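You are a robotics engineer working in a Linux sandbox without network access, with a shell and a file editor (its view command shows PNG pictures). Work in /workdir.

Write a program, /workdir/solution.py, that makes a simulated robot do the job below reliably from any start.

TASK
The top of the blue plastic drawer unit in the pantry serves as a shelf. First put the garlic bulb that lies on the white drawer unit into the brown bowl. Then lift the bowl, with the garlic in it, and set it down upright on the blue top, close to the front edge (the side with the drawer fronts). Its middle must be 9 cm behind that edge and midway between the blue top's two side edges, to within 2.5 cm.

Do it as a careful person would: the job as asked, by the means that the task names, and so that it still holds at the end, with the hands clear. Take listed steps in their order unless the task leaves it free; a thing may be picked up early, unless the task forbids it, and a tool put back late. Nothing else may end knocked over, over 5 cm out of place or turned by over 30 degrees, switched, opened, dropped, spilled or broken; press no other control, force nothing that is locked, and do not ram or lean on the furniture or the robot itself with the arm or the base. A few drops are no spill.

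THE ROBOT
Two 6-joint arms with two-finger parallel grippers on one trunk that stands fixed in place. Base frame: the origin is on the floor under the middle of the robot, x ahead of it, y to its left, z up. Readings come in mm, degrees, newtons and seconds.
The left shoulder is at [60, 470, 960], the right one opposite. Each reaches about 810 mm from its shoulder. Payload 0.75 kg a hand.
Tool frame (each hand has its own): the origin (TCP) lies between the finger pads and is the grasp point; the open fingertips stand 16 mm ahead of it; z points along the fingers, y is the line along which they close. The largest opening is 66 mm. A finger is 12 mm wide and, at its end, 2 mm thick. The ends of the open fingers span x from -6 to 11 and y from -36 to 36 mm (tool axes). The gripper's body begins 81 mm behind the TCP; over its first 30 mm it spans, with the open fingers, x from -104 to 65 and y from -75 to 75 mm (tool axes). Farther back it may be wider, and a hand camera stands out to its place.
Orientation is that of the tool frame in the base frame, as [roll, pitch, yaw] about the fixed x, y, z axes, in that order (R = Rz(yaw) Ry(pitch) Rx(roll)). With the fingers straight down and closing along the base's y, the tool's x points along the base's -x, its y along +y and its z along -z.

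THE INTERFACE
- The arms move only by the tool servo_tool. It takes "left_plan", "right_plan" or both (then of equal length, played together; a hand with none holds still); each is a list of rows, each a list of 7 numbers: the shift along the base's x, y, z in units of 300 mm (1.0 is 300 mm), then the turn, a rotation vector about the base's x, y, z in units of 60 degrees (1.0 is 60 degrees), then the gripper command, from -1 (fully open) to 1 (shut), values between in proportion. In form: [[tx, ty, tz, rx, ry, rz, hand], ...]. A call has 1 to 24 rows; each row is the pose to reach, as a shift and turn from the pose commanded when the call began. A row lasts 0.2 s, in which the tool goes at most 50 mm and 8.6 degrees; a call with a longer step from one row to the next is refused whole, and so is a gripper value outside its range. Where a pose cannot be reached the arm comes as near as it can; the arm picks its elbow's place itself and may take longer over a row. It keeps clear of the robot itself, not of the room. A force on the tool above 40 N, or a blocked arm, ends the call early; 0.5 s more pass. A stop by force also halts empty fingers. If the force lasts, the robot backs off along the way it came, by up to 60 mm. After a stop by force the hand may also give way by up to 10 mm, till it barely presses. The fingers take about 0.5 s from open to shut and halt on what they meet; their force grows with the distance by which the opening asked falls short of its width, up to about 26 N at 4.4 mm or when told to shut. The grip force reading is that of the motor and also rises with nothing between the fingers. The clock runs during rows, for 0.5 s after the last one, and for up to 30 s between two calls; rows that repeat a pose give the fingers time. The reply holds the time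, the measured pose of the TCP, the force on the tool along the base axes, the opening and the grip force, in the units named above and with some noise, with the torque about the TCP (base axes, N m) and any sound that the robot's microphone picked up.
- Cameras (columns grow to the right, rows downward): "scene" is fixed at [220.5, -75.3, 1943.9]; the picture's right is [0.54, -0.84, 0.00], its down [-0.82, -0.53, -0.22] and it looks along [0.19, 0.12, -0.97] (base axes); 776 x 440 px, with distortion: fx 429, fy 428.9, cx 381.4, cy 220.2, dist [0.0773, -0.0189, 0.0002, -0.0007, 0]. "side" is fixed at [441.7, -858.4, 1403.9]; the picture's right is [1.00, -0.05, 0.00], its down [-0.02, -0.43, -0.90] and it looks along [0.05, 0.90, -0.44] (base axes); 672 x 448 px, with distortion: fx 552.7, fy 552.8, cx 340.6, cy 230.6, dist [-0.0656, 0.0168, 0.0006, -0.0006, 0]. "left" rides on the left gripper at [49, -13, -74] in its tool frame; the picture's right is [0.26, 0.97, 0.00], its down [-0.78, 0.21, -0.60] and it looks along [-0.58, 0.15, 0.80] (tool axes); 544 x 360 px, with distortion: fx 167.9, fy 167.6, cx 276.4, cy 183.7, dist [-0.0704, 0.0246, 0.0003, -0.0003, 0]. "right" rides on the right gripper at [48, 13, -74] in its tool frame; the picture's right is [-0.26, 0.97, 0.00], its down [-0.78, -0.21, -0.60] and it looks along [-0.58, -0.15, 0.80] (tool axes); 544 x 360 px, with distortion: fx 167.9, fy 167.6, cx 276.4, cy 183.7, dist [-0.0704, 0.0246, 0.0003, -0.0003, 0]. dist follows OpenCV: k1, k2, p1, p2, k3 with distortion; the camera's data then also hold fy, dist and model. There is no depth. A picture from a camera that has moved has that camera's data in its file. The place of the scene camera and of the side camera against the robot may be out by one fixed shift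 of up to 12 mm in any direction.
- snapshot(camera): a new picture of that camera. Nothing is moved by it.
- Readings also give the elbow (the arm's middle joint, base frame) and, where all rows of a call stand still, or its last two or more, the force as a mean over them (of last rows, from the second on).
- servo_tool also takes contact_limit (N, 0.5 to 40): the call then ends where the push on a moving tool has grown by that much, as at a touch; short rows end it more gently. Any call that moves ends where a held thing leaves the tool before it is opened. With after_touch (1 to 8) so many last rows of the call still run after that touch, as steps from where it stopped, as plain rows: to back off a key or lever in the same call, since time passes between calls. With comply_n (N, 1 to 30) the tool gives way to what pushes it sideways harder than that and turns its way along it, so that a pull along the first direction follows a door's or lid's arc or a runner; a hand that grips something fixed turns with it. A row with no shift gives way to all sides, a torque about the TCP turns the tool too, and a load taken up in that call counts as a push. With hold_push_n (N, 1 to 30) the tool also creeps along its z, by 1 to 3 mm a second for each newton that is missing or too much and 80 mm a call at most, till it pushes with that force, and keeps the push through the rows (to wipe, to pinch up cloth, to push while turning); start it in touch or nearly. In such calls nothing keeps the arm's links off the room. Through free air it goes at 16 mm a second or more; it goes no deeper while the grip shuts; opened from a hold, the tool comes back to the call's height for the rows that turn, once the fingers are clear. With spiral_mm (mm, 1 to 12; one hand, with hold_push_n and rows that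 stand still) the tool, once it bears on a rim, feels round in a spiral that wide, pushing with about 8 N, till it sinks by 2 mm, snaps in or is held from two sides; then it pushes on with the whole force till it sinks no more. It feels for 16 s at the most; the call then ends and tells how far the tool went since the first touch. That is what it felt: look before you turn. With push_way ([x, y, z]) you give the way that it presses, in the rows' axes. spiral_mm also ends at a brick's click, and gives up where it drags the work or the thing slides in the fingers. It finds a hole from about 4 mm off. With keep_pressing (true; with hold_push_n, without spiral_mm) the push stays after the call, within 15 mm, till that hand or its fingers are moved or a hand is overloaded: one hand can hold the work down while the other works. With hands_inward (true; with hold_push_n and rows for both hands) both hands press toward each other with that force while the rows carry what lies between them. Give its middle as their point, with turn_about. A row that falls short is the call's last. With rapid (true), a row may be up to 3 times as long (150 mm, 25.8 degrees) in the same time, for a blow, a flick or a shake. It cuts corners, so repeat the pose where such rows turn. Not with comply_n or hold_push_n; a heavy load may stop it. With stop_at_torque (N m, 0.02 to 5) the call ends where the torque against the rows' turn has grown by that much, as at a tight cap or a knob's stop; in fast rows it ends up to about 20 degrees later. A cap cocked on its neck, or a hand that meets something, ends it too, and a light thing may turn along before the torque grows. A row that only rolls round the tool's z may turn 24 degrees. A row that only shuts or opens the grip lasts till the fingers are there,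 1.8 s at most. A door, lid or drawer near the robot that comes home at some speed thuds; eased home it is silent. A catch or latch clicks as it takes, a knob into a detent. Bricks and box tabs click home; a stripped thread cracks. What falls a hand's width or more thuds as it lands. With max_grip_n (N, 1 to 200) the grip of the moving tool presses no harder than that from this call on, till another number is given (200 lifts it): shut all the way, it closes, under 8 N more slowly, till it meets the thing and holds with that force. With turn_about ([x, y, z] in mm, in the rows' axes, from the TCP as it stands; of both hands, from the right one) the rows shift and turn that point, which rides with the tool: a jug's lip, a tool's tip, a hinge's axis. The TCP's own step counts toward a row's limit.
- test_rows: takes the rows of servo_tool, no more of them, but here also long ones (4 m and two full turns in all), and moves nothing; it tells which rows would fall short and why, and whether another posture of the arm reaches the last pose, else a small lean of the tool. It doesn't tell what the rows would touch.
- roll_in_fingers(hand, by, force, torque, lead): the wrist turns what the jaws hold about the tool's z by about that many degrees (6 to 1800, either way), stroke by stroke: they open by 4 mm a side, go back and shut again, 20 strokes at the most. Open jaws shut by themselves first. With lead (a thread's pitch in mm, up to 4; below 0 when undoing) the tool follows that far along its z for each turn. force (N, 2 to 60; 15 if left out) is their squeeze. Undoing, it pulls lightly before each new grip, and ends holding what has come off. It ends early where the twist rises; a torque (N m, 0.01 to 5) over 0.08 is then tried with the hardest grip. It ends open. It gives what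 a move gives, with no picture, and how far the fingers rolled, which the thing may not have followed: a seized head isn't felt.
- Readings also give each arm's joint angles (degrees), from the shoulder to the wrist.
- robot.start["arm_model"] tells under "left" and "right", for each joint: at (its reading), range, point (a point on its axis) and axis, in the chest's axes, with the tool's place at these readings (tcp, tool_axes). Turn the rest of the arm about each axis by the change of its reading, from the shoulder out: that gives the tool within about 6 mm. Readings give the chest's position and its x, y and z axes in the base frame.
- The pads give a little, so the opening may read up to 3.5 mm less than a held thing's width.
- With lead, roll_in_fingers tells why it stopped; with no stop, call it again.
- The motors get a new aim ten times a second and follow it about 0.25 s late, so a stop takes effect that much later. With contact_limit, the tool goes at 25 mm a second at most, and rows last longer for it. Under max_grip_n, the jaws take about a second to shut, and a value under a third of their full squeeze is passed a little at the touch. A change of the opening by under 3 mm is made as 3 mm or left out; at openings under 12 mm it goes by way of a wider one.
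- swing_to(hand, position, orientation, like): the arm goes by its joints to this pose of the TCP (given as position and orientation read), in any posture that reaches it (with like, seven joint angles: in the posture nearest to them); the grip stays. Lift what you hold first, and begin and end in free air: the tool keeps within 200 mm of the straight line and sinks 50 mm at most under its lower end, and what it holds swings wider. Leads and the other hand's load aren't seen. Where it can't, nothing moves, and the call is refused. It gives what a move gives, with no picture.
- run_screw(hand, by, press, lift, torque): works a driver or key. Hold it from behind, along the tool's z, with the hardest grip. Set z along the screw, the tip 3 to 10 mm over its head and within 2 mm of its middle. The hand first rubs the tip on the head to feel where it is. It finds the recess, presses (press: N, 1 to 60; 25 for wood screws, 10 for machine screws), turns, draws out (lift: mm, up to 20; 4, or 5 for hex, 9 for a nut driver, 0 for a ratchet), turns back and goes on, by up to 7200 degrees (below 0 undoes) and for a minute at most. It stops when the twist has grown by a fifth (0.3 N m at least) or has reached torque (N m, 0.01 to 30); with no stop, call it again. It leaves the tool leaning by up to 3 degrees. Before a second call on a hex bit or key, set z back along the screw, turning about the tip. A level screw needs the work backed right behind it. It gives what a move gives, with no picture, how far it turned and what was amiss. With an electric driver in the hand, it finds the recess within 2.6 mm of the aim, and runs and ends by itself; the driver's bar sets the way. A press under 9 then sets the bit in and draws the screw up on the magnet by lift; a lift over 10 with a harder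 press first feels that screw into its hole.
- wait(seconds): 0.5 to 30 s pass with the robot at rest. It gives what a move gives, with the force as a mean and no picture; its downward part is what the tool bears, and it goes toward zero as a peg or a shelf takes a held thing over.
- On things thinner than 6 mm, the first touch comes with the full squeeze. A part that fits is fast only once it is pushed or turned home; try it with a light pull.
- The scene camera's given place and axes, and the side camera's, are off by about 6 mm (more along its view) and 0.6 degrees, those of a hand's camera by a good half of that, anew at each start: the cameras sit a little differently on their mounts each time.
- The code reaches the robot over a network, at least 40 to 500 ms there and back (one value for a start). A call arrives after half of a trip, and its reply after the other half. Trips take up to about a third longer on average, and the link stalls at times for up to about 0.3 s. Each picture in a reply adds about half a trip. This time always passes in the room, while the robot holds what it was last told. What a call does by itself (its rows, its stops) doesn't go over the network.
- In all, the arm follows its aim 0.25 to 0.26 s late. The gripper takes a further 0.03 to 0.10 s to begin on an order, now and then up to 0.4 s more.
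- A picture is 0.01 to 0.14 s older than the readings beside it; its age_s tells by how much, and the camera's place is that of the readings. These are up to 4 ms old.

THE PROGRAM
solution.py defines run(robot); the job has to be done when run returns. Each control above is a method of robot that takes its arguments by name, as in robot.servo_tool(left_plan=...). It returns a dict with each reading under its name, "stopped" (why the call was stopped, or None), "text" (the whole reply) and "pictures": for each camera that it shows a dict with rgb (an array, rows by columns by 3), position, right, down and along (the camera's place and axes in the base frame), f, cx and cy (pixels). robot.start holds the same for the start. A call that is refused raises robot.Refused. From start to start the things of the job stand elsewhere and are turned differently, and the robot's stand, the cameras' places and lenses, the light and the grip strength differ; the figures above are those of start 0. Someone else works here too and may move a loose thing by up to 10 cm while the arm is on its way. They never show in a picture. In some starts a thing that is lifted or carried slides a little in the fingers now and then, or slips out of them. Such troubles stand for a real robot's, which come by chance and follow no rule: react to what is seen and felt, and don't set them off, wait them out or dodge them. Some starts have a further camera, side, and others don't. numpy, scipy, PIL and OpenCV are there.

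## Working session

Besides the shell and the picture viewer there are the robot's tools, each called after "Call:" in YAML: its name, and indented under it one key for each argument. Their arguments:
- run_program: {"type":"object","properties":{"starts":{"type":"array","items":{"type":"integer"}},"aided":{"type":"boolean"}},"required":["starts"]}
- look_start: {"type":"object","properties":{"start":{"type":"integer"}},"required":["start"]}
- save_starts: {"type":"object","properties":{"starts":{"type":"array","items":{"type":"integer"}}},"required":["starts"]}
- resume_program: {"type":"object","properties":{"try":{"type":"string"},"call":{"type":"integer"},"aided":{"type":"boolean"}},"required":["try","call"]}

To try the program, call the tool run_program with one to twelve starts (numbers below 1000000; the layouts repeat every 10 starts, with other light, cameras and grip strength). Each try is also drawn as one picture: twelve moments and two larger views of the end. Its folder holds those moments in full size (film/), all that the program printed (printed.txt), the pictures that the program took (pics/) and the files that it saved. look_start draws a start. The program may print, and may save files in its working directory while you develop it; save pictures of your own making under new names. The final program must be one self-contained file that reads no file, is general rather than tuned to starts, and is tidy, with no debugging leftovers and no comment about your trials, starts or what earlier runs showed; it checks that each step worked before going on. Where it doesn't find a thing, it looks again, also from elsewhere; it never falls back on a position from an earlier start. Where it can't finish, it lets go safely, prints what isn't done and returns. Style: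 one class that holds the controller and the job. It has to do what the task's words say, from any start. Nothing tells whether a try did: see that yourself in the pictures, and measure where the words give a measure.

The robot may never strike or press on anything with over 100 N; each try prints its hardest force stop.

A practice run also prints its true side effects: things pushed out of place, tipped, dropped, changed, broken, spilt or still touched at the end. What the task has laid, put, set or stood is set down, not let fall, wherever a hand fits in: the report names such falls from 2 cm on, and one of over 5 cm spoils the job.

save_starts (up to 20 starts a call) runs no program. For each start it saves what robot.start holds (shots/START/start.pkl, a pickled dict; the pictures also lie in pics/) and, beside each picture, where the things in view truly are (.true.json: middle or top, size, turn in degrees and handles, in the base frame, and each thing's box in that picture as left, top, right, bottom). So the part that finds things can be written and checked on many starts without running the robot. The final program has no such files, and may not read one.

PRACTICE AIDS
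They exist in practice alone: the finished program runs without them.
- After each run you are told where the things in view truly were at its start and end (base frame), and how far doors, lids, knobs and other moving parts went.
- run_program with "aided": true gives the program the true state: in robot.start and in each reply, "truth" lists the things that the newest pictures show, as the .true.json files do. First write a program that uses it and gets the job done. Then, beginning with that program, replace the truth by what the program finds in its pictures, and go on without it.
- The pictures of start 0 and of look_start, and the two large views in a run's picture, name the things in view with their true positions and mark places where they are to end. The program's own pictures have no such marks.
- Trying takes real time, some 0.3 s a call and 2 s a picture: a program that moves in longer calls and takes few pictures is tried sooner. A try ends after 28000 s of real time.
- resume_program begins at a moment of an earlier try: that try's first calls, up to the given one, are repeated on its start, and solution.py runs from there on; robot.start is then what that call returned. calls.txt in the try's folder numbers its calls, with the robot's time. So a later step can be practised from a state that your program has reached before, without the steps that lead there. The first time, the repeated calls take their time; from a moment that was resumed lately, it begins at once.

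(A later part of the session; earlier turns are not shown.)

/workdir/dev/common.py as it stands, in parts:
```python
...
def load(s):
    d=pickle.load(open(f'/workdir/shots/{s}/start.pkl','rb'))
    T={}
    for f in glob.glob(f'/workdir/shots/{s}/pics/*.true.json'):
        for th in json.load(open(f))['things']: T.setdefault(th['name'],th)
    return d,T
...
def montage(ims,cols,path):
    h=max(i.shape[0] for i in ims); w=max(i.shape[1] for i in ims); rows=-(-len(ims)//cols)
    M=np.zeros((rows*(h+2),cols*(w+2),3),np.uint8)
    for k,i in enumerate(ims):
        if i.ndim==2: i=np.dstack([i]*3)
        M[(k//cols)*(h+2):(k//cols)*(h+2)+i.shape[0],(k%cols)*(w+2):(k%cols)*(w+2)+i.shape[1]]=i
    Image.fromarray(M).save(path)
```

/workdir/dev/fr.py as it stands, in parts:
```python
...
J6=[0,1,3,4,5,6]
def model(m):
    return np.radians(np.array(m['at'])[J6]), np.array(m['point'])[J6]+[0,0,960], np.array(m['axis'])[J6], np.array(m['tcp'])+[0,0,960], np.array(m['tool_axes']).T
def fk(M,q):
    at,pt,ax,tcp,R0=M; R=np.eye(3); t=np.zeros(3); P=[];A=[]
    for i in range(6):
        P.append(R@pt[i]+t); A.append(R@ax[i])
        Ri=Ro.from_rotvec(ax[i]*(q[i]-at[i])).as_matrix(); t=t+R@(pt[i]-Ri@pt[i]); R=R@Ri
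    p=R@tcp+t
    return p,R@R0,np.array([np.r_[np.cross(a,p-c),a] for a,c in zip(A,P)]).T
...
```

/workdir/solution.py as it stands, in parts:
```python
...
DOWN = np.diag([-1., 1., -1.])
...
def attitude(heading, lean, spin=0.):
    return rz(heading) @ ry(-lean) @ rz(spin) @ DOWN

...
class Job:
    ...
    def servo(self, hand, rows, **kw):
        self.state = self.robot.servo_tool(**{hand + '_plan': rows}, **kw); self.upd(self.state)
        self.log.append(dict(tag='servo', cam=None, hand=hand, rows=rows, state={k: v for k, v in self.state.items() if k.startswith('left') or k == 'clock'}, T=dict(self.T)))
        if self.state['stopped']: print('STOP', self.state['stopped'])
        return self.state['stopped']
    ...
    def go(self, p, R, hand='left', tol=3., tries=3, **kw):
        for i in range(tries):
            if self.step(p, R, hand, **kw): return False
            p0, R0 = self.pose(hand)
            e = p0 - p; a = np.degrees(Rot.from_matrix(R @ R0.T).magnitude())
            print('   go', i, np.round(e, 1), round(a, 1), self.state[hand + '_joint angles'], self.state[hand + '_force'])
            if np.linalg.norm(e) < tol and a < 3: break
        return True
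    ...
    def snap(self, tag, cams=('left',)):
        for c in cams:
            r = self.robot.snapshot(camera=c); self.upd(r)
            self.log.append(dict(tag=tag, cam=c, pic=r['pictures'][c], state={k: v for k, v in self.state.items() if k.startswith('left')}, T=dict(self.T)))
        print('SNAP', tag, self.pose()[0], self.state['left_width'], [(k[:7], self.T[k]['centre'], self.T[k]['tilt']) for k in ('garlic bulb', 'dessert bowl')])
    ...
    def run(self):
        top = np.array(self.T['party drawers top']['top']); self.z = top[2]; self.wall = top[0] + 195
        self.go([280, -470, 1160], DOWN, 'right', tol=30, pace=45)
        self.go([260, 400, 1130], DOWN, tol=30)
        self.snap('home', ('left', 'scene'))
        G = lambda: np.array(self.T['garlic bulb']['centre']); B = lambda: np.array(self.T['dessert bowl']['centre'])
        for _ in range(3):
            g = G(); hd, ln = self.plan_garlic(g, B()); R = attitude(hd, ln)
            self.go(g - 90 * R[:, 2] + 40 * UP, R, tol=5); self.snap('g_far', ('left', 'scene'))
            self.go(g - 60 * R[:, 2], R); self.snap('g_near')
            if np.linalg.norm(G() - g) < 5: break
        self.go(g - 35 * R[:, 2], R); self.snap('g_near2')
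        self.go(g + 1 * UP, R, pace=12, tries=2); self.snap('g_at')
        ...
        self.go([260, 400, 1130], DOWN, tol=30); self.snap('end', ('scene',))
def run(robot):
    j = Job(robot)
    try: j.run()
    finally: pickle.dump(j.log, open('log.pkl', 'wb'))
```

View /tmp/m_a.png

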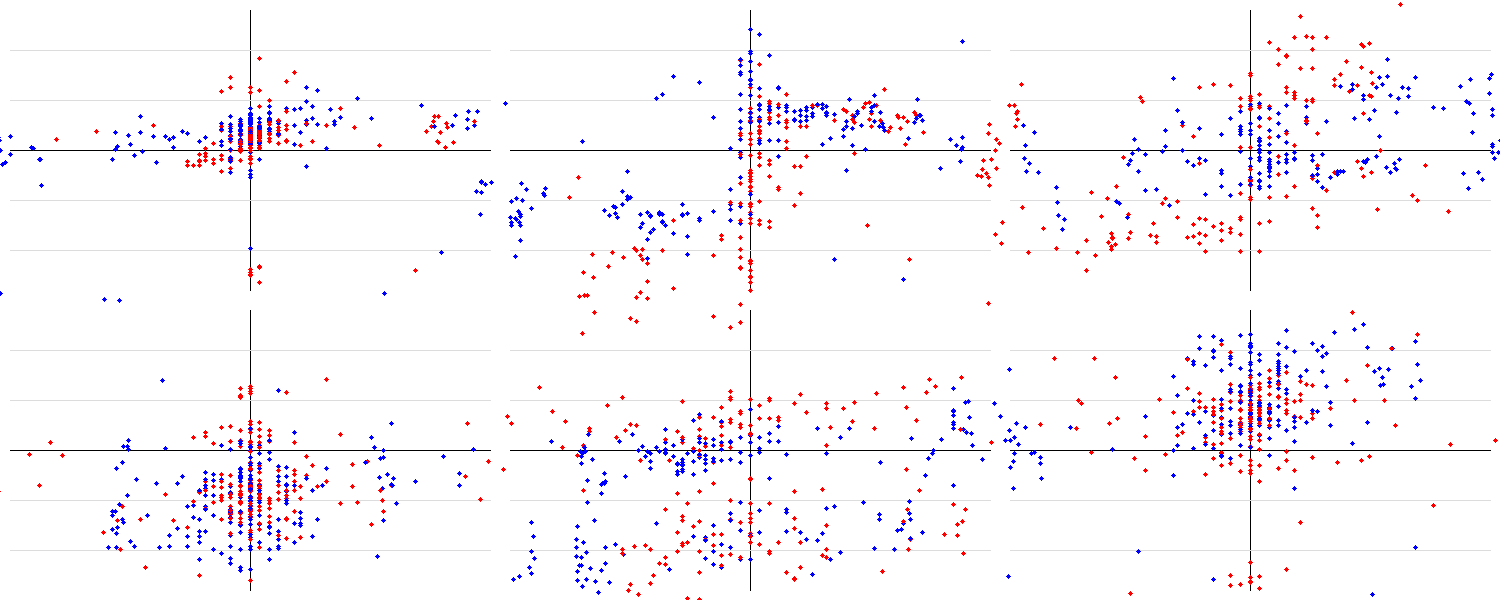

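```bash
cd /workdir/dev; cat > fr2.py <<'E'
exec(open('fr.py').read().split('out=[]')[0])
out=[]
for s in (20,21,23,24,25,26,27,29):
    d,T=load(s); M=model(d['arm_model']['left'])
    L=pickle.load(open(f'/workdir/runs/006_start{s}/log.pkl','rb'))
    pose=lambda st:(np.array(st['left_position']),Ro.from_euler('xyz',st['left_orientation'],degrees=True).as_matrix())
    prev=d; tp=np.zeros(6)
    for e in L:
        if e['tag']!='servo' or e['hand']!='left': continue
        st=e['state']; r=np.array(e['rows'][-1])
        q=np.array(st['left_joint angles'])[J6]; qp=np.array(prev['left_joint angles'])[J6]
        fp,fR,J=fk(M,np.radians(q))
        tau=J.T@np.r_[np.array(st['left_force'])/1000,st['left_moment']]
        p,R=pose(st); p0,R0=pose(prev)
        lost=np.degrees(np.linalg.solve(J,np.r_[r[:3]*300-(p-p0),np.radians(r[3:6]*60)-Ro.from_matrix(R@R0.T).as_rotvec()]))
        out.append(np.r_[s,q-qp,tau,tau-tp,lost,np.linalg.norm(r[:3]*300),p,st['left_width']]); prev=st; tp=tau
o=np.array(out)
np.set_printoptions(precision=2,suppress=True,linewidth=200)
for s in np.unique(o[:,0]):
    k=o[o[:,0]==s]
    print(int(s),'pos',np.array([np.median(k[k[:,1+j]>.5,7+j]) for j in range(6)]),'neg',np.array([np.median(k[k[:,1+j]<-.5,7+j]) for j in range(6)]))
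im=np.full((1200,1500,3),255,np.uint8)
sc=[60,12,15,150,80,250]
for j in range(6):
    m=(o[:,25]<90)&(abs(o[:,19+j])<4)
    print(j,'deg/Nm',np.polyfit(o[m,13+j],o[m,19+j],1), 'tls', o[m,19+j].std()/o[m,13+j].std())
    for blk in (0,1):
        ox,oy=(j%3)*500+250,(j//3)*300+150+600*blk
        cv2.line(im,(ox-240,oy),(ox+240,oy),(0,0,0)); cv2.line(im,(ox,oy-140),(ox,oy+140),(0,0,0))
        for r in (o if blk==0 else o[m]):
            xy=(int(ox+50*np.arcsinh(r[1+j]*2)),int(oy-sc[j]*r[7+j])) if blk==0 else (int(ox+70*r[19+j]),int(oy-.6*sc[j]*r[13+j]))
            cv2.circle(im,xy,2,(255,0,0) if r[26]>480 or r[27]<50 else (0,0,255),-1)
Image.fromarray(im).save('/tmp/m_a.png')
E
python3 fr2.py; sed -n 3,22p ../runs/006_start29/printed.txt | sed 's/np.float64//g' | cut -c1-130
```

```text
20 pos [-0.49 -0.92 -2.93  0.02  0.29  0.03] neg [ 0.07  1.62  2.95 -0.09 -0.6  -0.02]
21 pos [ 0.07  0.78 -3.71  0.04  0.08 -0.02] neg [ 0.13  0.74  4.24 -0.01 -0.43 -0.01]
23 pos [-0.37 -0.95 -3.32  0.07  0.52  0.03] neg [ 0.15  2.11  5.28 -0.05 -0.54 -0.04]
24 pos [-0.5  -1.7  -3.87  0.02  0.3   0.03] neg [ 0.17  1.54  3.06 -0.04 -0.7  -0.02]
25 pos [-0.41 -1.29 -3.85  0.    0.8   0.03] neg [ 0.31  1.81  4.21  0.07 -1.66 -0.01]
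26 pos [-0.39 -0.15 -3.46  0.09 -0.72  0.01] neg [ 0.19  0.71  4.83  0.06 -0.54 -0.02]
27 pos [ 0.01 -1.25 -3.29 -0.01  0.3   0.03] neg [ 0.02  0.97  5.59 -0.02 -1.12 -0.  ]
29 pos [-0.48 -0.31 -4.09 -0.01 -0.19  0.01] neg [ 0.12  1.85  2.35 -0.08 -2.13 -0.02]
0 deg/Nm [-0.1   0.01] tls 0.27478971751286874
1 deg/Nm [-0.13 -0.09] tls 0.3249797985607326
2 deg/Nm [-0.08  0.08] tls 0.14476717987124182
3 deg/Nm [-0.17 -0.02] tls 1.4520802585479782
4 deg/Nm [ 0.01 -0.05] tls 0.19702059280722733
5 deg/Nm [ 0.47 -0.  ] tls 6.168565668828838
SNAP home [ 263.8  397.5 1133.3] 65.9 [('garlic ', [573.0, 178.0, 898.0], 0), ('dessert', [436.0, 165.0, 907.0], 0)]
plan ((22.842012114462744), (31.990911895088978), 0, 5, ((591.4048545777532), (86.42373660727172), (2.5403393997322414)))
   go 0 [-20.7  16.5   0.8] 0.6 [30.3, 50.0, 0.0, 16.3, -2.1, 109.5, 29.4] [-12.5, 8.6, -2.5]
   go 1 [-20.6  16.4   0.8] 0.5 [30.3, 50.1, 0.0, 16.2, -2.1, 109.5, 29.4] [-11.4, 7.0, -1.9]
   go 2 [-20.6  16.3   0.4] 0.6 [30.4, 50.1, 0.0, 16.2, -2.1, 109.5, 29.4] [-10.7, 5.5, -2.5]
SNAP g_far [ 544.6  194.3 1028.1] 65.9 [('garlic ', [573.0, 178.0, 898.0], 0), ('dessert', [436.0, 165.0, 907.0], 0)]
   go 0 [-0.9 -0.9  2.5] 0.4 [30.9, 54.4, 0.0, 21.5, -2.7, 99.6, 30.0] [1.9, -0.6, 4.4]
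SNAP g_near [566.9 177.1 960.3] 65.9 [('garlic ', [573.0, 178.0, 898.0], 0), ('dessert', [436.0, 165.0, 907.0], 0)]
   go 0 [ -2.3  -1.7 -20.1] 1.9 [31.0, 54.6, 0.0, 30.2, -2.7, 92.7, 30.5] [23.5, -14.6, 2.9]
   go 1 [-0.2  0.3 -9.6] 0.8 [30.7, 53.4, 0.0, 30.6, -2.7, 92.4, 30.9] [5.9, -2.4, -5.5]
   go 2 [ 1.5 -0.7  3.7] 0.3 [30.7, 53.4, 0.0, 28.1, -2.6, 93.9, 30.4] [29.3, -18.0, 3.7]
SNAP g_near2 [571.4 177.3 936.6] 65.9 [('garlic ', [573.0, 178.0, 898.0], 0), ('dessert', [436.0, 165.0, 907.0], 0)]
   go 0 [-2.   2.1  0.6] 0.3 [30.5, 51.3, 0.0, 39.2, -2.6, 84.9, 30.4] [29.8, -17.0, 2.6]
SNAP g_at [571.  180.1 899.6] 65.9 [('garlic ', [573.0, 178.0, 898.0], 0), ('dessert', [436.0, 165.0, 907.0], 0)]
jaws 0 45.0 12.5
SNAP g_held [572.4 180.  909.5] 45.0 [('garlic ', [574.0, 185.0, 900.0], 1), ('dessert', [436.0, 165.0, 907.0], 0)]
   go 0 [-0.7 -0.3  3.4] 1.3 [30.7, 57.4, 0.0, 13.4, -2.5, 103.6, 30.1] [-6.8, 5.1, 0.8]
SNAP g_up [569.7 177.7 971.3] 45.0 [('garlic ', [566.0, 186.0, 960.0], 0), ('dessert', [436.0, 165.0, 907.0], 0)]
   go 0 [  3.3   1.5 -12.3] 1.7 [38.4, 20.8, 0.0, 80.6, 0.7, 70.2, -0.7] [14.8, -11.7, 0.3]
   go 1 [-0.7 -1.2 -1.4] 0.5 [39.2, 19.3, 0.0, 80.9, 0.1, 70.1, -0.4] [8.0, -5.4, -4.9]
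```

View /tmp/m_a.png

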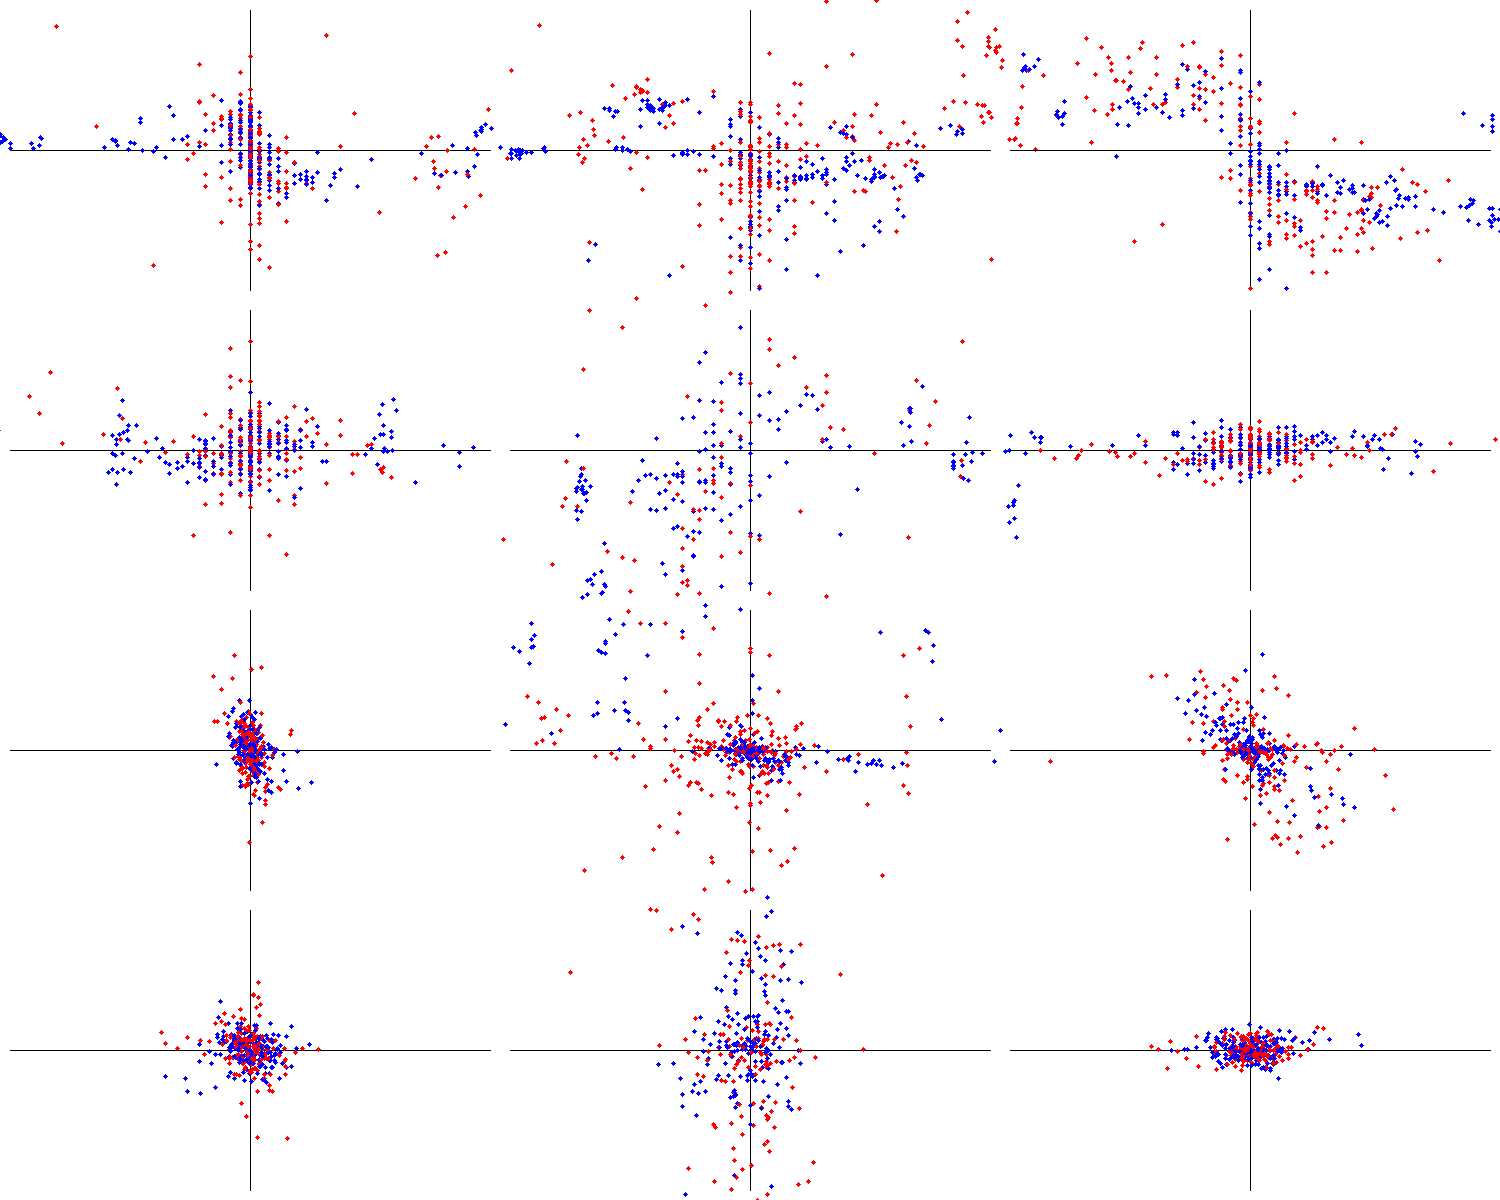

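```bash
cd /workdir; cp solution.py dev/aided1.py; python3 - <<'E'
s=open('solution.py').read()
i=s.index("        self.go([260, 400, 1130], DOWN, tol=30)\n        self.snap('home'"); j=s.index('def run(robot)')
s=s[:i]+'''        out = []
        def rel(d, n=1, **kw):
            self.servo('left', [[*(np.array(d) * k / n / 300), 0, 0, 0, -1] for k in range(1, n + 1)], **kw)
            out.append([*d, *self.state['left_position'], *self.state['left_joint angles'], *self.state['left_force']])
        for p, R in (([360, -70, 1000], attitude(-61, 25, -90)), ([570, 230, 1000], attitude(0, 35))):
            self.go(p, R, tol=10)
            for k in range(4): rel([0, 0, 0])
            for k in range(12): rel([0, 0, -4])
            for k in range(3): rel([0, 0, 0])
            for k in range(14): rel([0, 0, 4])
            for k in range(12): rel([0, 0, -4])
            for k in range(6): rel([0, 3, 0])
            for k in range(6): rel([0, -3, 0])
        np.save('hy.npy', np.array(out))
'''+s[j:]
s=s.replace("print('   go'","0 and print('   go'")
open('solution.py','w').write(s)
E
```

```text
(no output)
```

Call:
run_program:
  starts: [24]
  aided: true

```text
start 24: the program ran to its end; ended at 112 s after 117 calls; force stops 0; side effects: none; picture: runs/007_start24/film.png
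truly, at the start (base frame, mm): garlic bulb middle [585.0, 205.0, 898.0], turned -135.0 degrees; dessert bowl middle [423.0, 259.0, 907.0], turned 71.0 degrees; party drawers top top [495.0, -120.0, 880.0], turned -90.0 degrees; top drawer tower drawer middle [487.0, 300.0, 729.0], slid to -0.0 (shut 0.0, open 304.0); milk powder tin middle [417.0, 224.0, 725.0], turned 106.0 degrees; top party drawers party drawer middle [487.0, -120.0, 729.0], slid to 0.0 (shut 0.0, open 304.0); milk powder tin middle [566.0, 375.0, 725.0], turned 94.0 degrees
truly, at the end (base frame, mm): garlic bulb middle [585.0, 205.0, 898.0], turned -135.0 degrees; dessert bowl middle [423.0, 259.0, 907.0], turned 71.0 degrees; party drawers top top [495.0, -120.0, 880.0], turned -90.0 degrees; milk powder tin middle [567.0, 226.0, 725.0], turned 172.0 degrees; top drawer tower drawer middle [487.0, 300.0, 729.0], slid to -0.0 (shut 0.0, open 304.0); milk powder tin middle [566.0, 375.0, 725.0], turned 94.0 degrees; milk powder tin middle [417.0, 224.0, 725.0], turned 106.0 degrees; jelly powder box middle [591.0, -20.0, 708.0], turned -96.0 degrees; top party drawers party drawer middle [487.0, -120.0, 729.0], slid to 0.0 (shut 0.0, open 304.0); jelly powder box middle [592.0, -119.0, 708.0], turned -95.0 degrees
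truly, parts that move: top drawer tower drawer slides from 0 (shut) to 304 (open) mm: -0 at the start, -0 to -0 on the way, -0 at the end; top party drawers party drawer slides from 0 (shut) to 304 (open) mm: 0 at the start, 0 to 0 on the way, 0 at the end; second party drawers party drawer slides from 0 (shut) to 304 (open) mm: 0 at the start, 0 to 0 on the way, 0 at the end; second drawer tower drawer slides from 0 (shut) to 304 (open) mm: 0 at the start, 0 to 0 on the way, 0 at the end
```

```bash
cd /workdir/dev; cat > hy.py <<'E'
from common import *
import sys
o=np.load(f'/workdir/runs/{sys.argv[1]}/hy.npy'); n=len(o)//2
im=np.full((900,1400,3),255,np.uint8)
for b in range(2):
    k=o[b*n:(b+1)*n]; c=np.cumsum(k[:,:3],0); m=k[:,3:6]-k[0,3:6]; q=k[:,6:13]-k[0,6:13]
    def pl(y,oy,s,col):
        pts=np.stack([b*700+20+np.arange(n)*11.5,oy-y*s],1).astype(np.int32); cv2.polylines(im,[pts],False,col,1)
        for p in pts: cv2.circle(im,tuple(map(int,p)),2,col,-1)
    for v in range(-50,21,10): cv2.line(im,(0,120-6*v),(1400,120-6*v),(220,220,220))
    for v in range(-6,7): cv2.line(im,(0,680-30*v),(1400,680-30*v),(220,220,220))
    for a,col in enumerate([(255,0,0),(0,160,0),(0,0,255)]):
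        pl(c[:,a],120,6,(150,150,150)); pl(m[:,a],120,6,col)
    for a,col in zip((0,1,3,4,5,6),[(255,0,0),(0,160,0),(0,0,255),(200,150,0),(200,0,200),(0,180,200)]): pl(q[:,a],680,30,col)
Image.fromarray(im).save('/tmp/m_a.png')
E
python3 hy.py 007_start24
```

```text
(no output)
```

View /tmp/m_a.png

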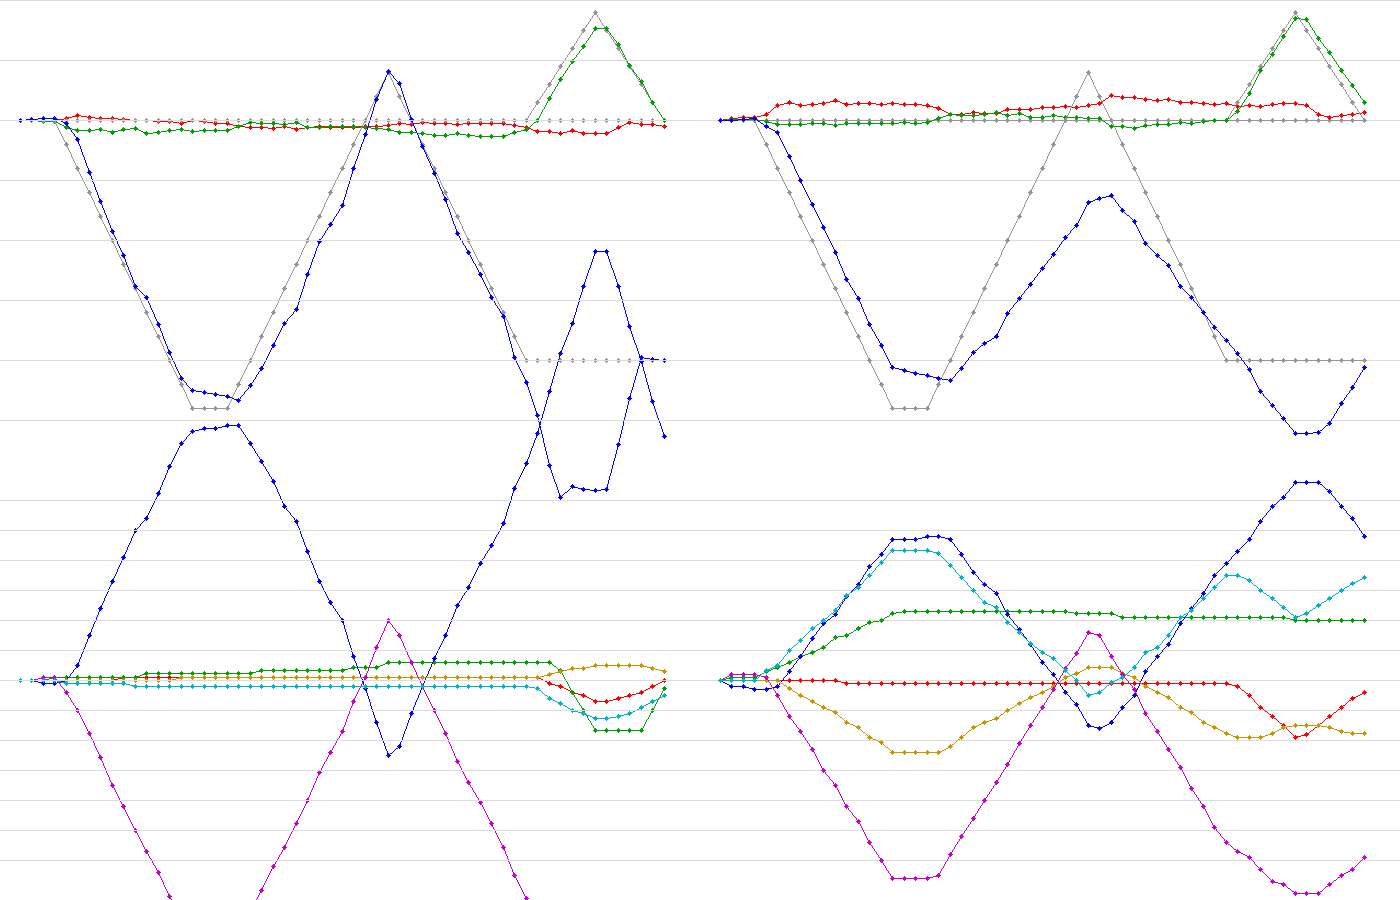

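```bash
cd /workdir/dev; cat > vis.py <<'E'
import numpy as np, cv2
from scipy.spatial.transform import Rotation
UP=np.array([0.,0.,1.])
def turn(v): return cv2.Rodrigues(np.radians(np.asarray(v,float)))[0]
def axes(cam): return np.array([cam['right'],cam['down'],cam['along']],float)
def project(cam,X):
    c=(np.asarray(X,float)-cam['position'])@axes(cam).T
    depth=np.maximum(c[...,2],1e-3)
    x,y=np.clip(c[...,0]/depth,-3,3),np.clip(c[...,1]/depth,-3,3)
    k1,k2,p1,p2,k3=cam.get('dist',np.zeros(5)); r2=x*x+y*y
    g=1+r2*(k1+r2*(k2+r2*k3))
    return np.stack([cam['f']*(x*g+2*p1*x*y+p2*(r2+2*x*x))+cam['cx'],cam.get('fy',cam['f'])*(y*g+p1*(r2+2*y*y)+2*p2*x*y)+cam['cy']],-1)
def moved(cam,shift,tilt,about):
    R=turn(tilt); c=dict(cam); c['position']=about+shift+R@(cam['position']-about)
    c['right'],c['down'],c['along']=axes(cam)@R.T
    return c
def sample(img,uv):
    uv=uv.astype(np.float32)
    return cv2.remap(img,uv[...,0],uv[...,1],cv2.INTER_LINEAR,borderMode=cv2.BORDER_REPLICATE)
def features(rgb):
    f=cv2.GaussianBlur(rgb.astype(np.float32),(0,0),0.8); L=np.log(f+6)
    return dict(rgb=f,blue=np.clip(L[...,2]-L[...,0],0.1,0.8)/0.7,brown=np.clip(L[...,0]-L[...,1],0.2,0.55)/0.35,white=np.log(f.min(2)+20)/0.7)
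def square(c,yaw,z,half,n=24):
    t=np.linspace(-1,1,n+2)[1:-1]*half; P=[];N=[]
    for k in range(4):
        a=np.radians(yaw+90*k); o=np.array([np.cos(a),np.sin(a),0]); s=np.array([-o[1],o[0],0])
        P.append(np.r_[c[:2],z]+half*o+t[:,None]*s); N.append(np.tile(s,(n,1)))
    return np.vstack(P),np.vstack(N)
def circle(c,z,r,n=60):
    a=np.arange(n)*2*np.pi/n; o=np.stack([np.cos(a),np.sin(a),0*a],1)
    return np.r_[c[:2],z]+r*o,np.cross(UP,o)
def outline(cam,P,Tn):
    u=project(cam,P); t=project(cam,P+Tn)-u; t/=np.linalg.norm(t,axis=1,keepdims=True)+1e-9
    return u,np.stack([-t[:,1],t[:,0]],1)
def seek(F,kind,u,n,reach,free):
    t=np.arange(-reach-3,reach+3.01,.5); pts=u[:,None]+t[None,:,None]*n[:,None]
    f=sample(F[kind],pts); c=sample(F['rgb'],pts)
    drop=f[:,:-12]-f[:,12:]
    sharp=np.linalg.norm(c[:,4:-8]-c[:,8:-4],axis=2)
    ok=sample(free,pts); ok=np.minimum(ok[:,:-12],ok[:,12:])>.99
    score=np.clip(drop,0,.8)*np.sqrt(sharp)*ok*(1-.3*(t[6:-6]/reach)**2)
    k=score.argmax(1); i=np.arange(len(u))
    w=np.clip(k[:,None]+np.arange(-3,4),0,score.shape[1]-1); s=sharp[i[:,None],w]**4+1e-9
    off=(t[6:-6][w]*s).sum(1)/s.sum(1)
    return off,(drop[i,k]>.3)&(score[i,k]>0),ok[:,ok.shape[1]//2]
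def fit(F,free,model,sigma,reaches):
    """model(x)-> list of (kind,u,n)"""
    sigma=np.array(sigma,float); x=np.zeros(len(sigma))
    for reach in reaches:
        parts=model(x); found=[seek(F,k,u,n,reach,free) for k,u,n in parts]
        n=np.vstack([p[2] for p in parts]); u=np.vstack([p[1] for p in parts])
        off,good,vis=(np.concatenate(v) for v in zip(*found))
        J=np.stack([((np.vstack([p[1] for p in model(x+d)])-u)*n).sum(1)/.05 for d in np.diag(sigma*.05)],1)
        J[~good]=0; d=np.zeros(len(x))
        for scale in (reach/2,reach/3,reach/5,reach/5):
            scale=max(scale,.7); r=off-J@d; w=good/(1+(r/scale)**2)**2/(4*scale**2)
            H=J.T@(J*w[:,None])+np.eye(len(x)); d=np.linalg.solve(H,J.T@(w*off)-x/sigma)
        x=x+d*sigma
    hit=good&(abs(off-J@d)<1.5)
    return x,hit,vis,u+n*off[:,None],np.sqrt(np.diag(np.linalg.inv(H)))*sigma
def finger_free(cam,p,R,width):
    h,w=cam['rgb'].shape[:2]; m=np.ones((h,w),np.float32); m[[0,1,-2,-1]]=0; m[:,[0,1,-2,-1]]=0
    if p is None: return m
    for s in(-1,1):
        for za,zb in ((18,-15),(-15,-40),(-40,-62)):
            P=[(x*(5+27*(16-z)/66),s*(width/2-1+t*(4+25*(16-z)/66)),z) for z in(za,zb) for x in(-1,1) for t in(0,1)]
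            cv2.fillConvexPoly(m,cv2.convexHull(np.clip(project(cam,np.array(P)@R.T+p),-3000,3000).astype(np.int32)),0)
    return cv2.erode(m,np.ones((9,9)))
E
cat > m1.py <<'E'
from common import load, montage
from vis import *
np.set_printoptions(precision=1,suppress=True,linewidth=200)
res=[]
for s in range(60):
    d,T=load(s); cam=d['pictures']['scene']; F=features(cam['rgb']); free=finger_free(cam,None,None,0)
    top=np.array(T['party drawers top']['top']); b=np.array(T['dessert bowl']['centre'])
    def model(x):
        c=moved(cam,x[:3],x[3:6],cam['position'])
        out=[]
        for kind,cen,hx,hy in (('blue',top,x[6],x[7]),('white',top+[x[8],420+x[9],0],x[10],x[11])):
            P,N=square(np.zeros(2),0,880,195); P[:,0]*=1+hx/195; P[:,1]*=1+hy/195; P[:,:2]+=cen[:2]
            out.append((kind,*outline(c,P,N)))
        out.append(('brown',*outline(c,*circle(b[:2]+x[13:15],933,65+x[12]))))
        return out
    x,hit,vis,pts,sd=fit(F,free,model,[15,15,.1,.6,.6,.6]+[5]*9,[16,10,6,4,3,3])
    c=moved(cam,x[:3],x[3:6],cam['position'])
    e=(project(c,top)-project(cam,top))*(cam['position'][2]-880)/cam['f']
    res.append(np.r_[x[6:],hit.sum()/vis.sum()*100,e])
res=np.array(res); print('bluehx hy | white dx dy hx hy | bowl r dx dy | hit'); print(np.median(res,0)); print(res.std(0)); print(res.min(0)); print(res.max(0))
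E
python3 m1.py
```

```text
bluehx hy | white dx dy hx hy | bowl r dx dy | hit
[ 1.4 -0.2 -0.7 -0.2 -0.4 -0.2  1.6 -0.1  0.3 95.2 -1.8 -0.1]
[2.1 1.4 1.6 2.1 1.1 1.  0.4 1.6 2.1 4.2 9.3 8.7]
[ -3.4  -3.5  -4.4  -4.2  -3.2  -2.1   0.4  -3.5  -4.4  81.  -30.9 -24.9]
[  5.6   4.1   0.2   5.6   2.5   2.8   2.6   1.4   5.2 100.   15.1  18.2]
```

```bash
cd /workdir/dev; cat > m2.py <<'E'
from common import load, montage, pickle
from vis import *
import sys
np.set_printoptions(precision=1,suppress=True,linewidth=200)
ims=[]
for run in sys.argv[1:]:
    L=pickle.load(open(f'/workdir/runs/{run}/log.pkl','rb')); print(run)
    for e in L:
        if e['cam']!='left' or e['tag'] not in('home','g_far','g_near','b_over','b_out','r_far','r_near','r_out'): continue
        cam=e['pic']; st=e['state']; T=e['T']; p=np.array(st['left_position']); R=Rotation.from_euler('xyz',st['left_orientation'],degrees=True).as_matrix()
        F=features(cam['rgb']); free=finger_free(cam,p,R,st['left_width'])
        top=np.array(T['party drawers top']['top']); b=np.array(T['dessert bowl']['centre'])
        def model(x):
            c=moved(cam,x[:3],x[3:6],p)
            return [('blue',*outline(c,*square(top,0,880,195))),('white',*outline(c,*square(top+[0,420,0],0,880,195))),('brown',*outline(c,*circle(b,933,66)))]
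        x,hit,vis,pts,sd=fit(F,free,model,[8,8,8,4,4,4],[28,20,14,9,6,4,3])
        print(f"  {e['tag']:7}",x[:3],x[3:],'tool',R.T@x[3:],hit.sum(),vis.sum(),sd)
        if e['tag'] in ('g_far','b_over','r_far') and len(ims)<9:
            im=cam['rgb'].copy(); im[free<1]=im[free<1]//2+40
            for k,u,n in model(x):
                for a in u: cv2.circle(im,tuple(map(int,np.clip(a,-99,999))),1,(255,0,0),-1)
            for a in pts[hit]: cv2.circle(im,tuple(map(int,a)),1,(0,255,0),-1)
            ims.append(im)
montage(ims,3,'/tmp/m_a.png')
E
python3 m2.py 006_start21 006_start26 006_start23 006_start25
```

```text
006_start21
  home    [-5.   1.3  2.1] [ 2.8 -2.7 -2.9] tool [-2.7 -2.7  2.9] 62 62 [1.4 5.3 7.2 0.8 0.7 0.3]
  g_far   [-5.2  0.  -3.9] [ 4.5 -0.3 -3.3] tool [0.2 3.2 4.6] 40 61 [2.6 5.8 2.1 0.4 1.  0.6]
  g_near  [-2.4 -0.9 -1.7] [ 4.   1.3 -4. ] tool [1.7 3.9 4. ] 17 23 [7.2 7.6 5.8 1.  2.8 1.9]
  b_over  [-9.2  0.6  7.6] [ 1.4 -1.8 -3.2] tool [-1.5 -0.8  3.5] 59 85 [0.4 0.6 0.6 0.4 0.3 0.4]
  b_out   [-10.1  -1.3   6.4] [ 3.  -3.  -3.3] tool [-3.5 -0.9  3.9] 112 115 [0.4 0.4 0.5 0.1 0.2 0.2]
  r_far   [-1.   7.1  8.9] [ 3.4 -2.5 -4.5] tool [-0.2  2.   5.8] 103 130 [0.6 0.7 0.6 0.2 0.2 0.1]
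  r_near  [0.5 6.2 7.4] [ 2.9 -2.3 -5. ] tool [-0.3  1.2  6.1] 82 115 [0.6 0.6 0.8 0.2 0.2 0.2]
  r_out   [1.8 1.9 4.4] [ 2.  -3.8 -3.1] tool [-0.4  2.6  4.6] 55 71 [0.7 1.  1.4 0.4 0.3 0.3]
006_start26
  home    [-1.7 -8.   0.2] [-2.3 -4.6  0.5] tool [ 2.3 -4.6 -0.5] 81 99 [1.4 3.6 3.8 0.7 0.4 0.3]
  g_far   [ 1.7 -0.7  6.6] [-1.5 -3.2  1.1] tool [-0.2 -3.4 -1.4] 31 39 [6.4 7.3 2.8 0.9 2.1 1.1]
  g_near  [3.1 0.3 7.5] [-1.7 -3.4  1.5] tool [-0.3 -3.6 -1.8] 22 37 [7.2 7.7 5.5 0.9 3.  1.7]
  b_over  [-6.8 -8.4  6.2] [-2.4 -4.3  1.1] tool [ 0.2 -4.9 -1.2] 71 76 [0.3 0.3 0.5 0.1 0.2 0.3]
  b_out   [-7.5 -8.9  6.3] [-2.3 -4.4  1.2] tool [ 0.1 -5.  -1.2] 108 102 [0.4 0.4 0.5 0.2 0.2 0.3]
  r_far   [-7.6 -2.5  8.3] [-3.1 -4.3  0.6] tool [-5.2 -0.6 -0.9] 127 142 [0.5 0.7 0.8 0.2 0.2 0.2]
  r_near  [-7.7 -3.2  8.2] [-3.1 -4.2  0.9] tool [-5.1 -0.5 -1.2] 114 131 [0.5 0.4 0.7 0.2 0.1 0.2]
  r_out   [-6.5 -4.7  8.6] [-5.1 -1.1 -1.5] tool [-4.8 -2.4  0.5] 61 81 [1.9 1.2 1.4 0.4 0.5 1.1]
006_start23
  home    [ 8.1 -0.5 -1.1] [1.9 0.7 2.5] tool [-1.9  0.7 -2.5] 84 85 [1.6 3.9 2.6 0.6 0.4 0.2]
  g_far   [ 1.9 -5.1  1. ] [ 0.5 -0.   1.8] tool [-1.6  0.1 -0.9] 52 54 [7.  1.6 4.1 0.5 1.6 0.6]
  g_near  [ 1.5 -5.4  1.6] [0.6 0.3 2.2] tool [-1.8  0.5 -1.2] 36 37 [7.1 1.8 2.2 0.6 1.4 1.2]
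  b_over  [ 5.1 -4.1 -3.1] [1.5 0.3 2. ] tool [-1.4  1.1 -1.8] 72 79 [0.3 0.3 0.4 0.2 0.2 0.2]
  b_out   [ 4.7 -3.8 -3.6] [1.5 0.1 2.2] tool [-1.5  1.  -1.9] 107 105 [0.4 0.4 0.4 0.1 0.2 0.2]
  r_far   [-3.  -1.5 -6.1] [0.9 0.9 1.5] tool [ 1.2  0.8 -1.3] 103 120 [0.4 0.6 0.7 0.2 0.2 0.2]
  r_near  [-3.3 -1.4 -5.2] [0.8 1.1 1.3] tool [ 1.4  0.6 -1.2] 81 109 [0.4 0.5 0.6 0.2 0.1 0.2]
  r_out   [-3.8  0.9 -6.4] [1.2 0.4 1.9] tool [ 1.3  1.1 -1.7] 54 69 [0.5 0.7 1.1 0.4 0.3 0.4]
006_start25
  home    [ 4.5 -3.4 -0.8] [-0.5  2.1 -0.2] tool [0.5 2.1 0.2] 101 104 [1.3 2.2 1.7 0.3 0.3 0.2]
  g_far   [ 1.8  4.4 -1.4] [-0.7  1.5  0. ] tool [-0.5  1.6  0.1] 56 57 [1.3 1.4 1.2 0.4 0.5 0.4]
  g_near  [ 2.9  4.2 -1.8] [-0.9  1.9  0.3] tool [-0.6  2.  -0.1] 36 36 [0.6 1.5 0.7 0.3 0.4 0.4]
  b_over  [ 4.3  0.1 -2.8] [-0.9  2.   1.1] tool [ 1.4  1.4 -1.4] 58 65 [0.3 0.3 0.5 0.1 0.2 0.6]
  b_out   [ 3.9 -0.3 -3.2] [-0.9  1.8  1. ] tool [ 1.3  1.3 -1.3] 87 83 [0.4 0.4 0.5 0.2 0.2 0.5]
  r_far   [ 0.3 -3.8 -4.1] [-0.7  2.   0.5] tool [ 1.6 -1.  -1. ] 102 121 [0.4 0.5 0.7 0.1 0.1 0.1]
  r_near  [ 0.  -2.3 -3.2] [-0.5  2.1  0.1] tool [ 1.8 -1.1 -0.6] 81 111 [0.5 0.4 0.6 0.1 0.1 0.1]
  r_out   [ 1.   1.4 -4.3] [-0.1  2.3  0.8] tool [ 1.1 -1.5 -1.6] 66 73 [0.6 0.8 1.  0.4 0.3 0.4]
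```

View /tmp/m_a.png

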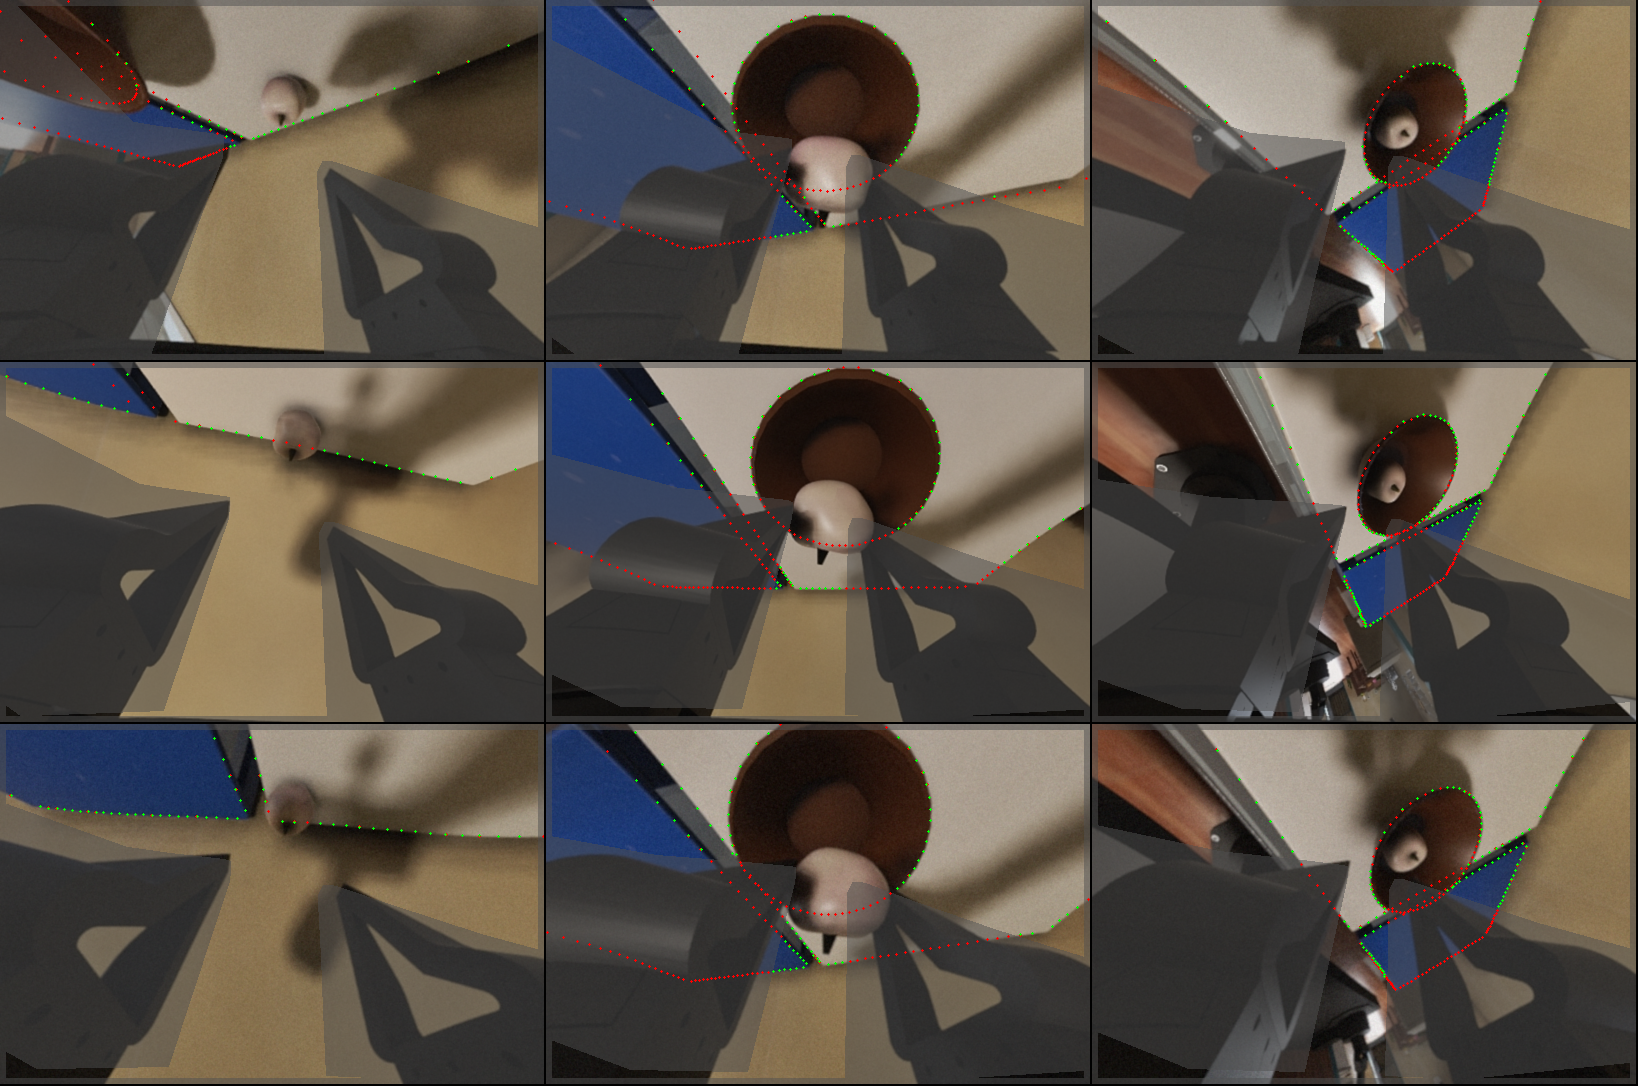

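```bash
cd /workdir/dev; cat > g1.py <<'E'
from common import load, montage, pickle
from vis import *
def patch(cam,c,half=60,res=1.):
    d=c-cam['position']; d/=np.linalg.norm(d); r=np.cross(d,UP) if abs(d[2])<.97 else np.cross(d,[1,0,0]); r/=np.linalg.norm(r); dn=np.cross(d,r)
    t=np.arange(-half,half,res); P=c+t[None,:,None]*r+t[:,None,None]*dn
    return sample(cam['rgb'].astype(np.float32),project(cam,P))
def show(f):
    g=cv2.GaussianBlur(f,(0,0),1.5); L=np.log(g+6)
    m=L[...,0]+L[...,2]-2*L[...,1]; m2=L[...,0]-L[...,1]-.4*(L[...,0]-L[...,2])
    v=lambda a,s:np.dstack([np.clip(128+(a-np.median(a))*s,0,255).astype(np.uint8)]*3)
    return np.vstack([np.clip(f,0,255).astype(np.uint8),v(m2,1500)])
ims=[]
if __name__=='__main__':
  for tag in ('g_far','g_near2'):
    for run in ['005_start8','005_start2']+[f'006_start{s}' for s in (20,21,23,24,25,26,27,29)]:
        for e in pickle.load(open(f'/workdir/runs/{run}/log.pkl','rb')):
            if e['cam']=='left' and e['tag']==tag: ims.append(show(patch(e['pic'],np.array(e['T']['garlic bulb']['centre']),res=.8)))
  for s in (3,8,12,13,18,29,33,38,39,43,46,48,49,52,53,57,58,59,37,24):
    d,T=load(s); ims.append(show(patch(d['pictures']['scene'],np.array(T['garlic bulb']['centre']),res=.8)))
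  montage(ims,10,'/tmp/m_a.png')
E
python3 g1.py
```

```text
(no output)
```

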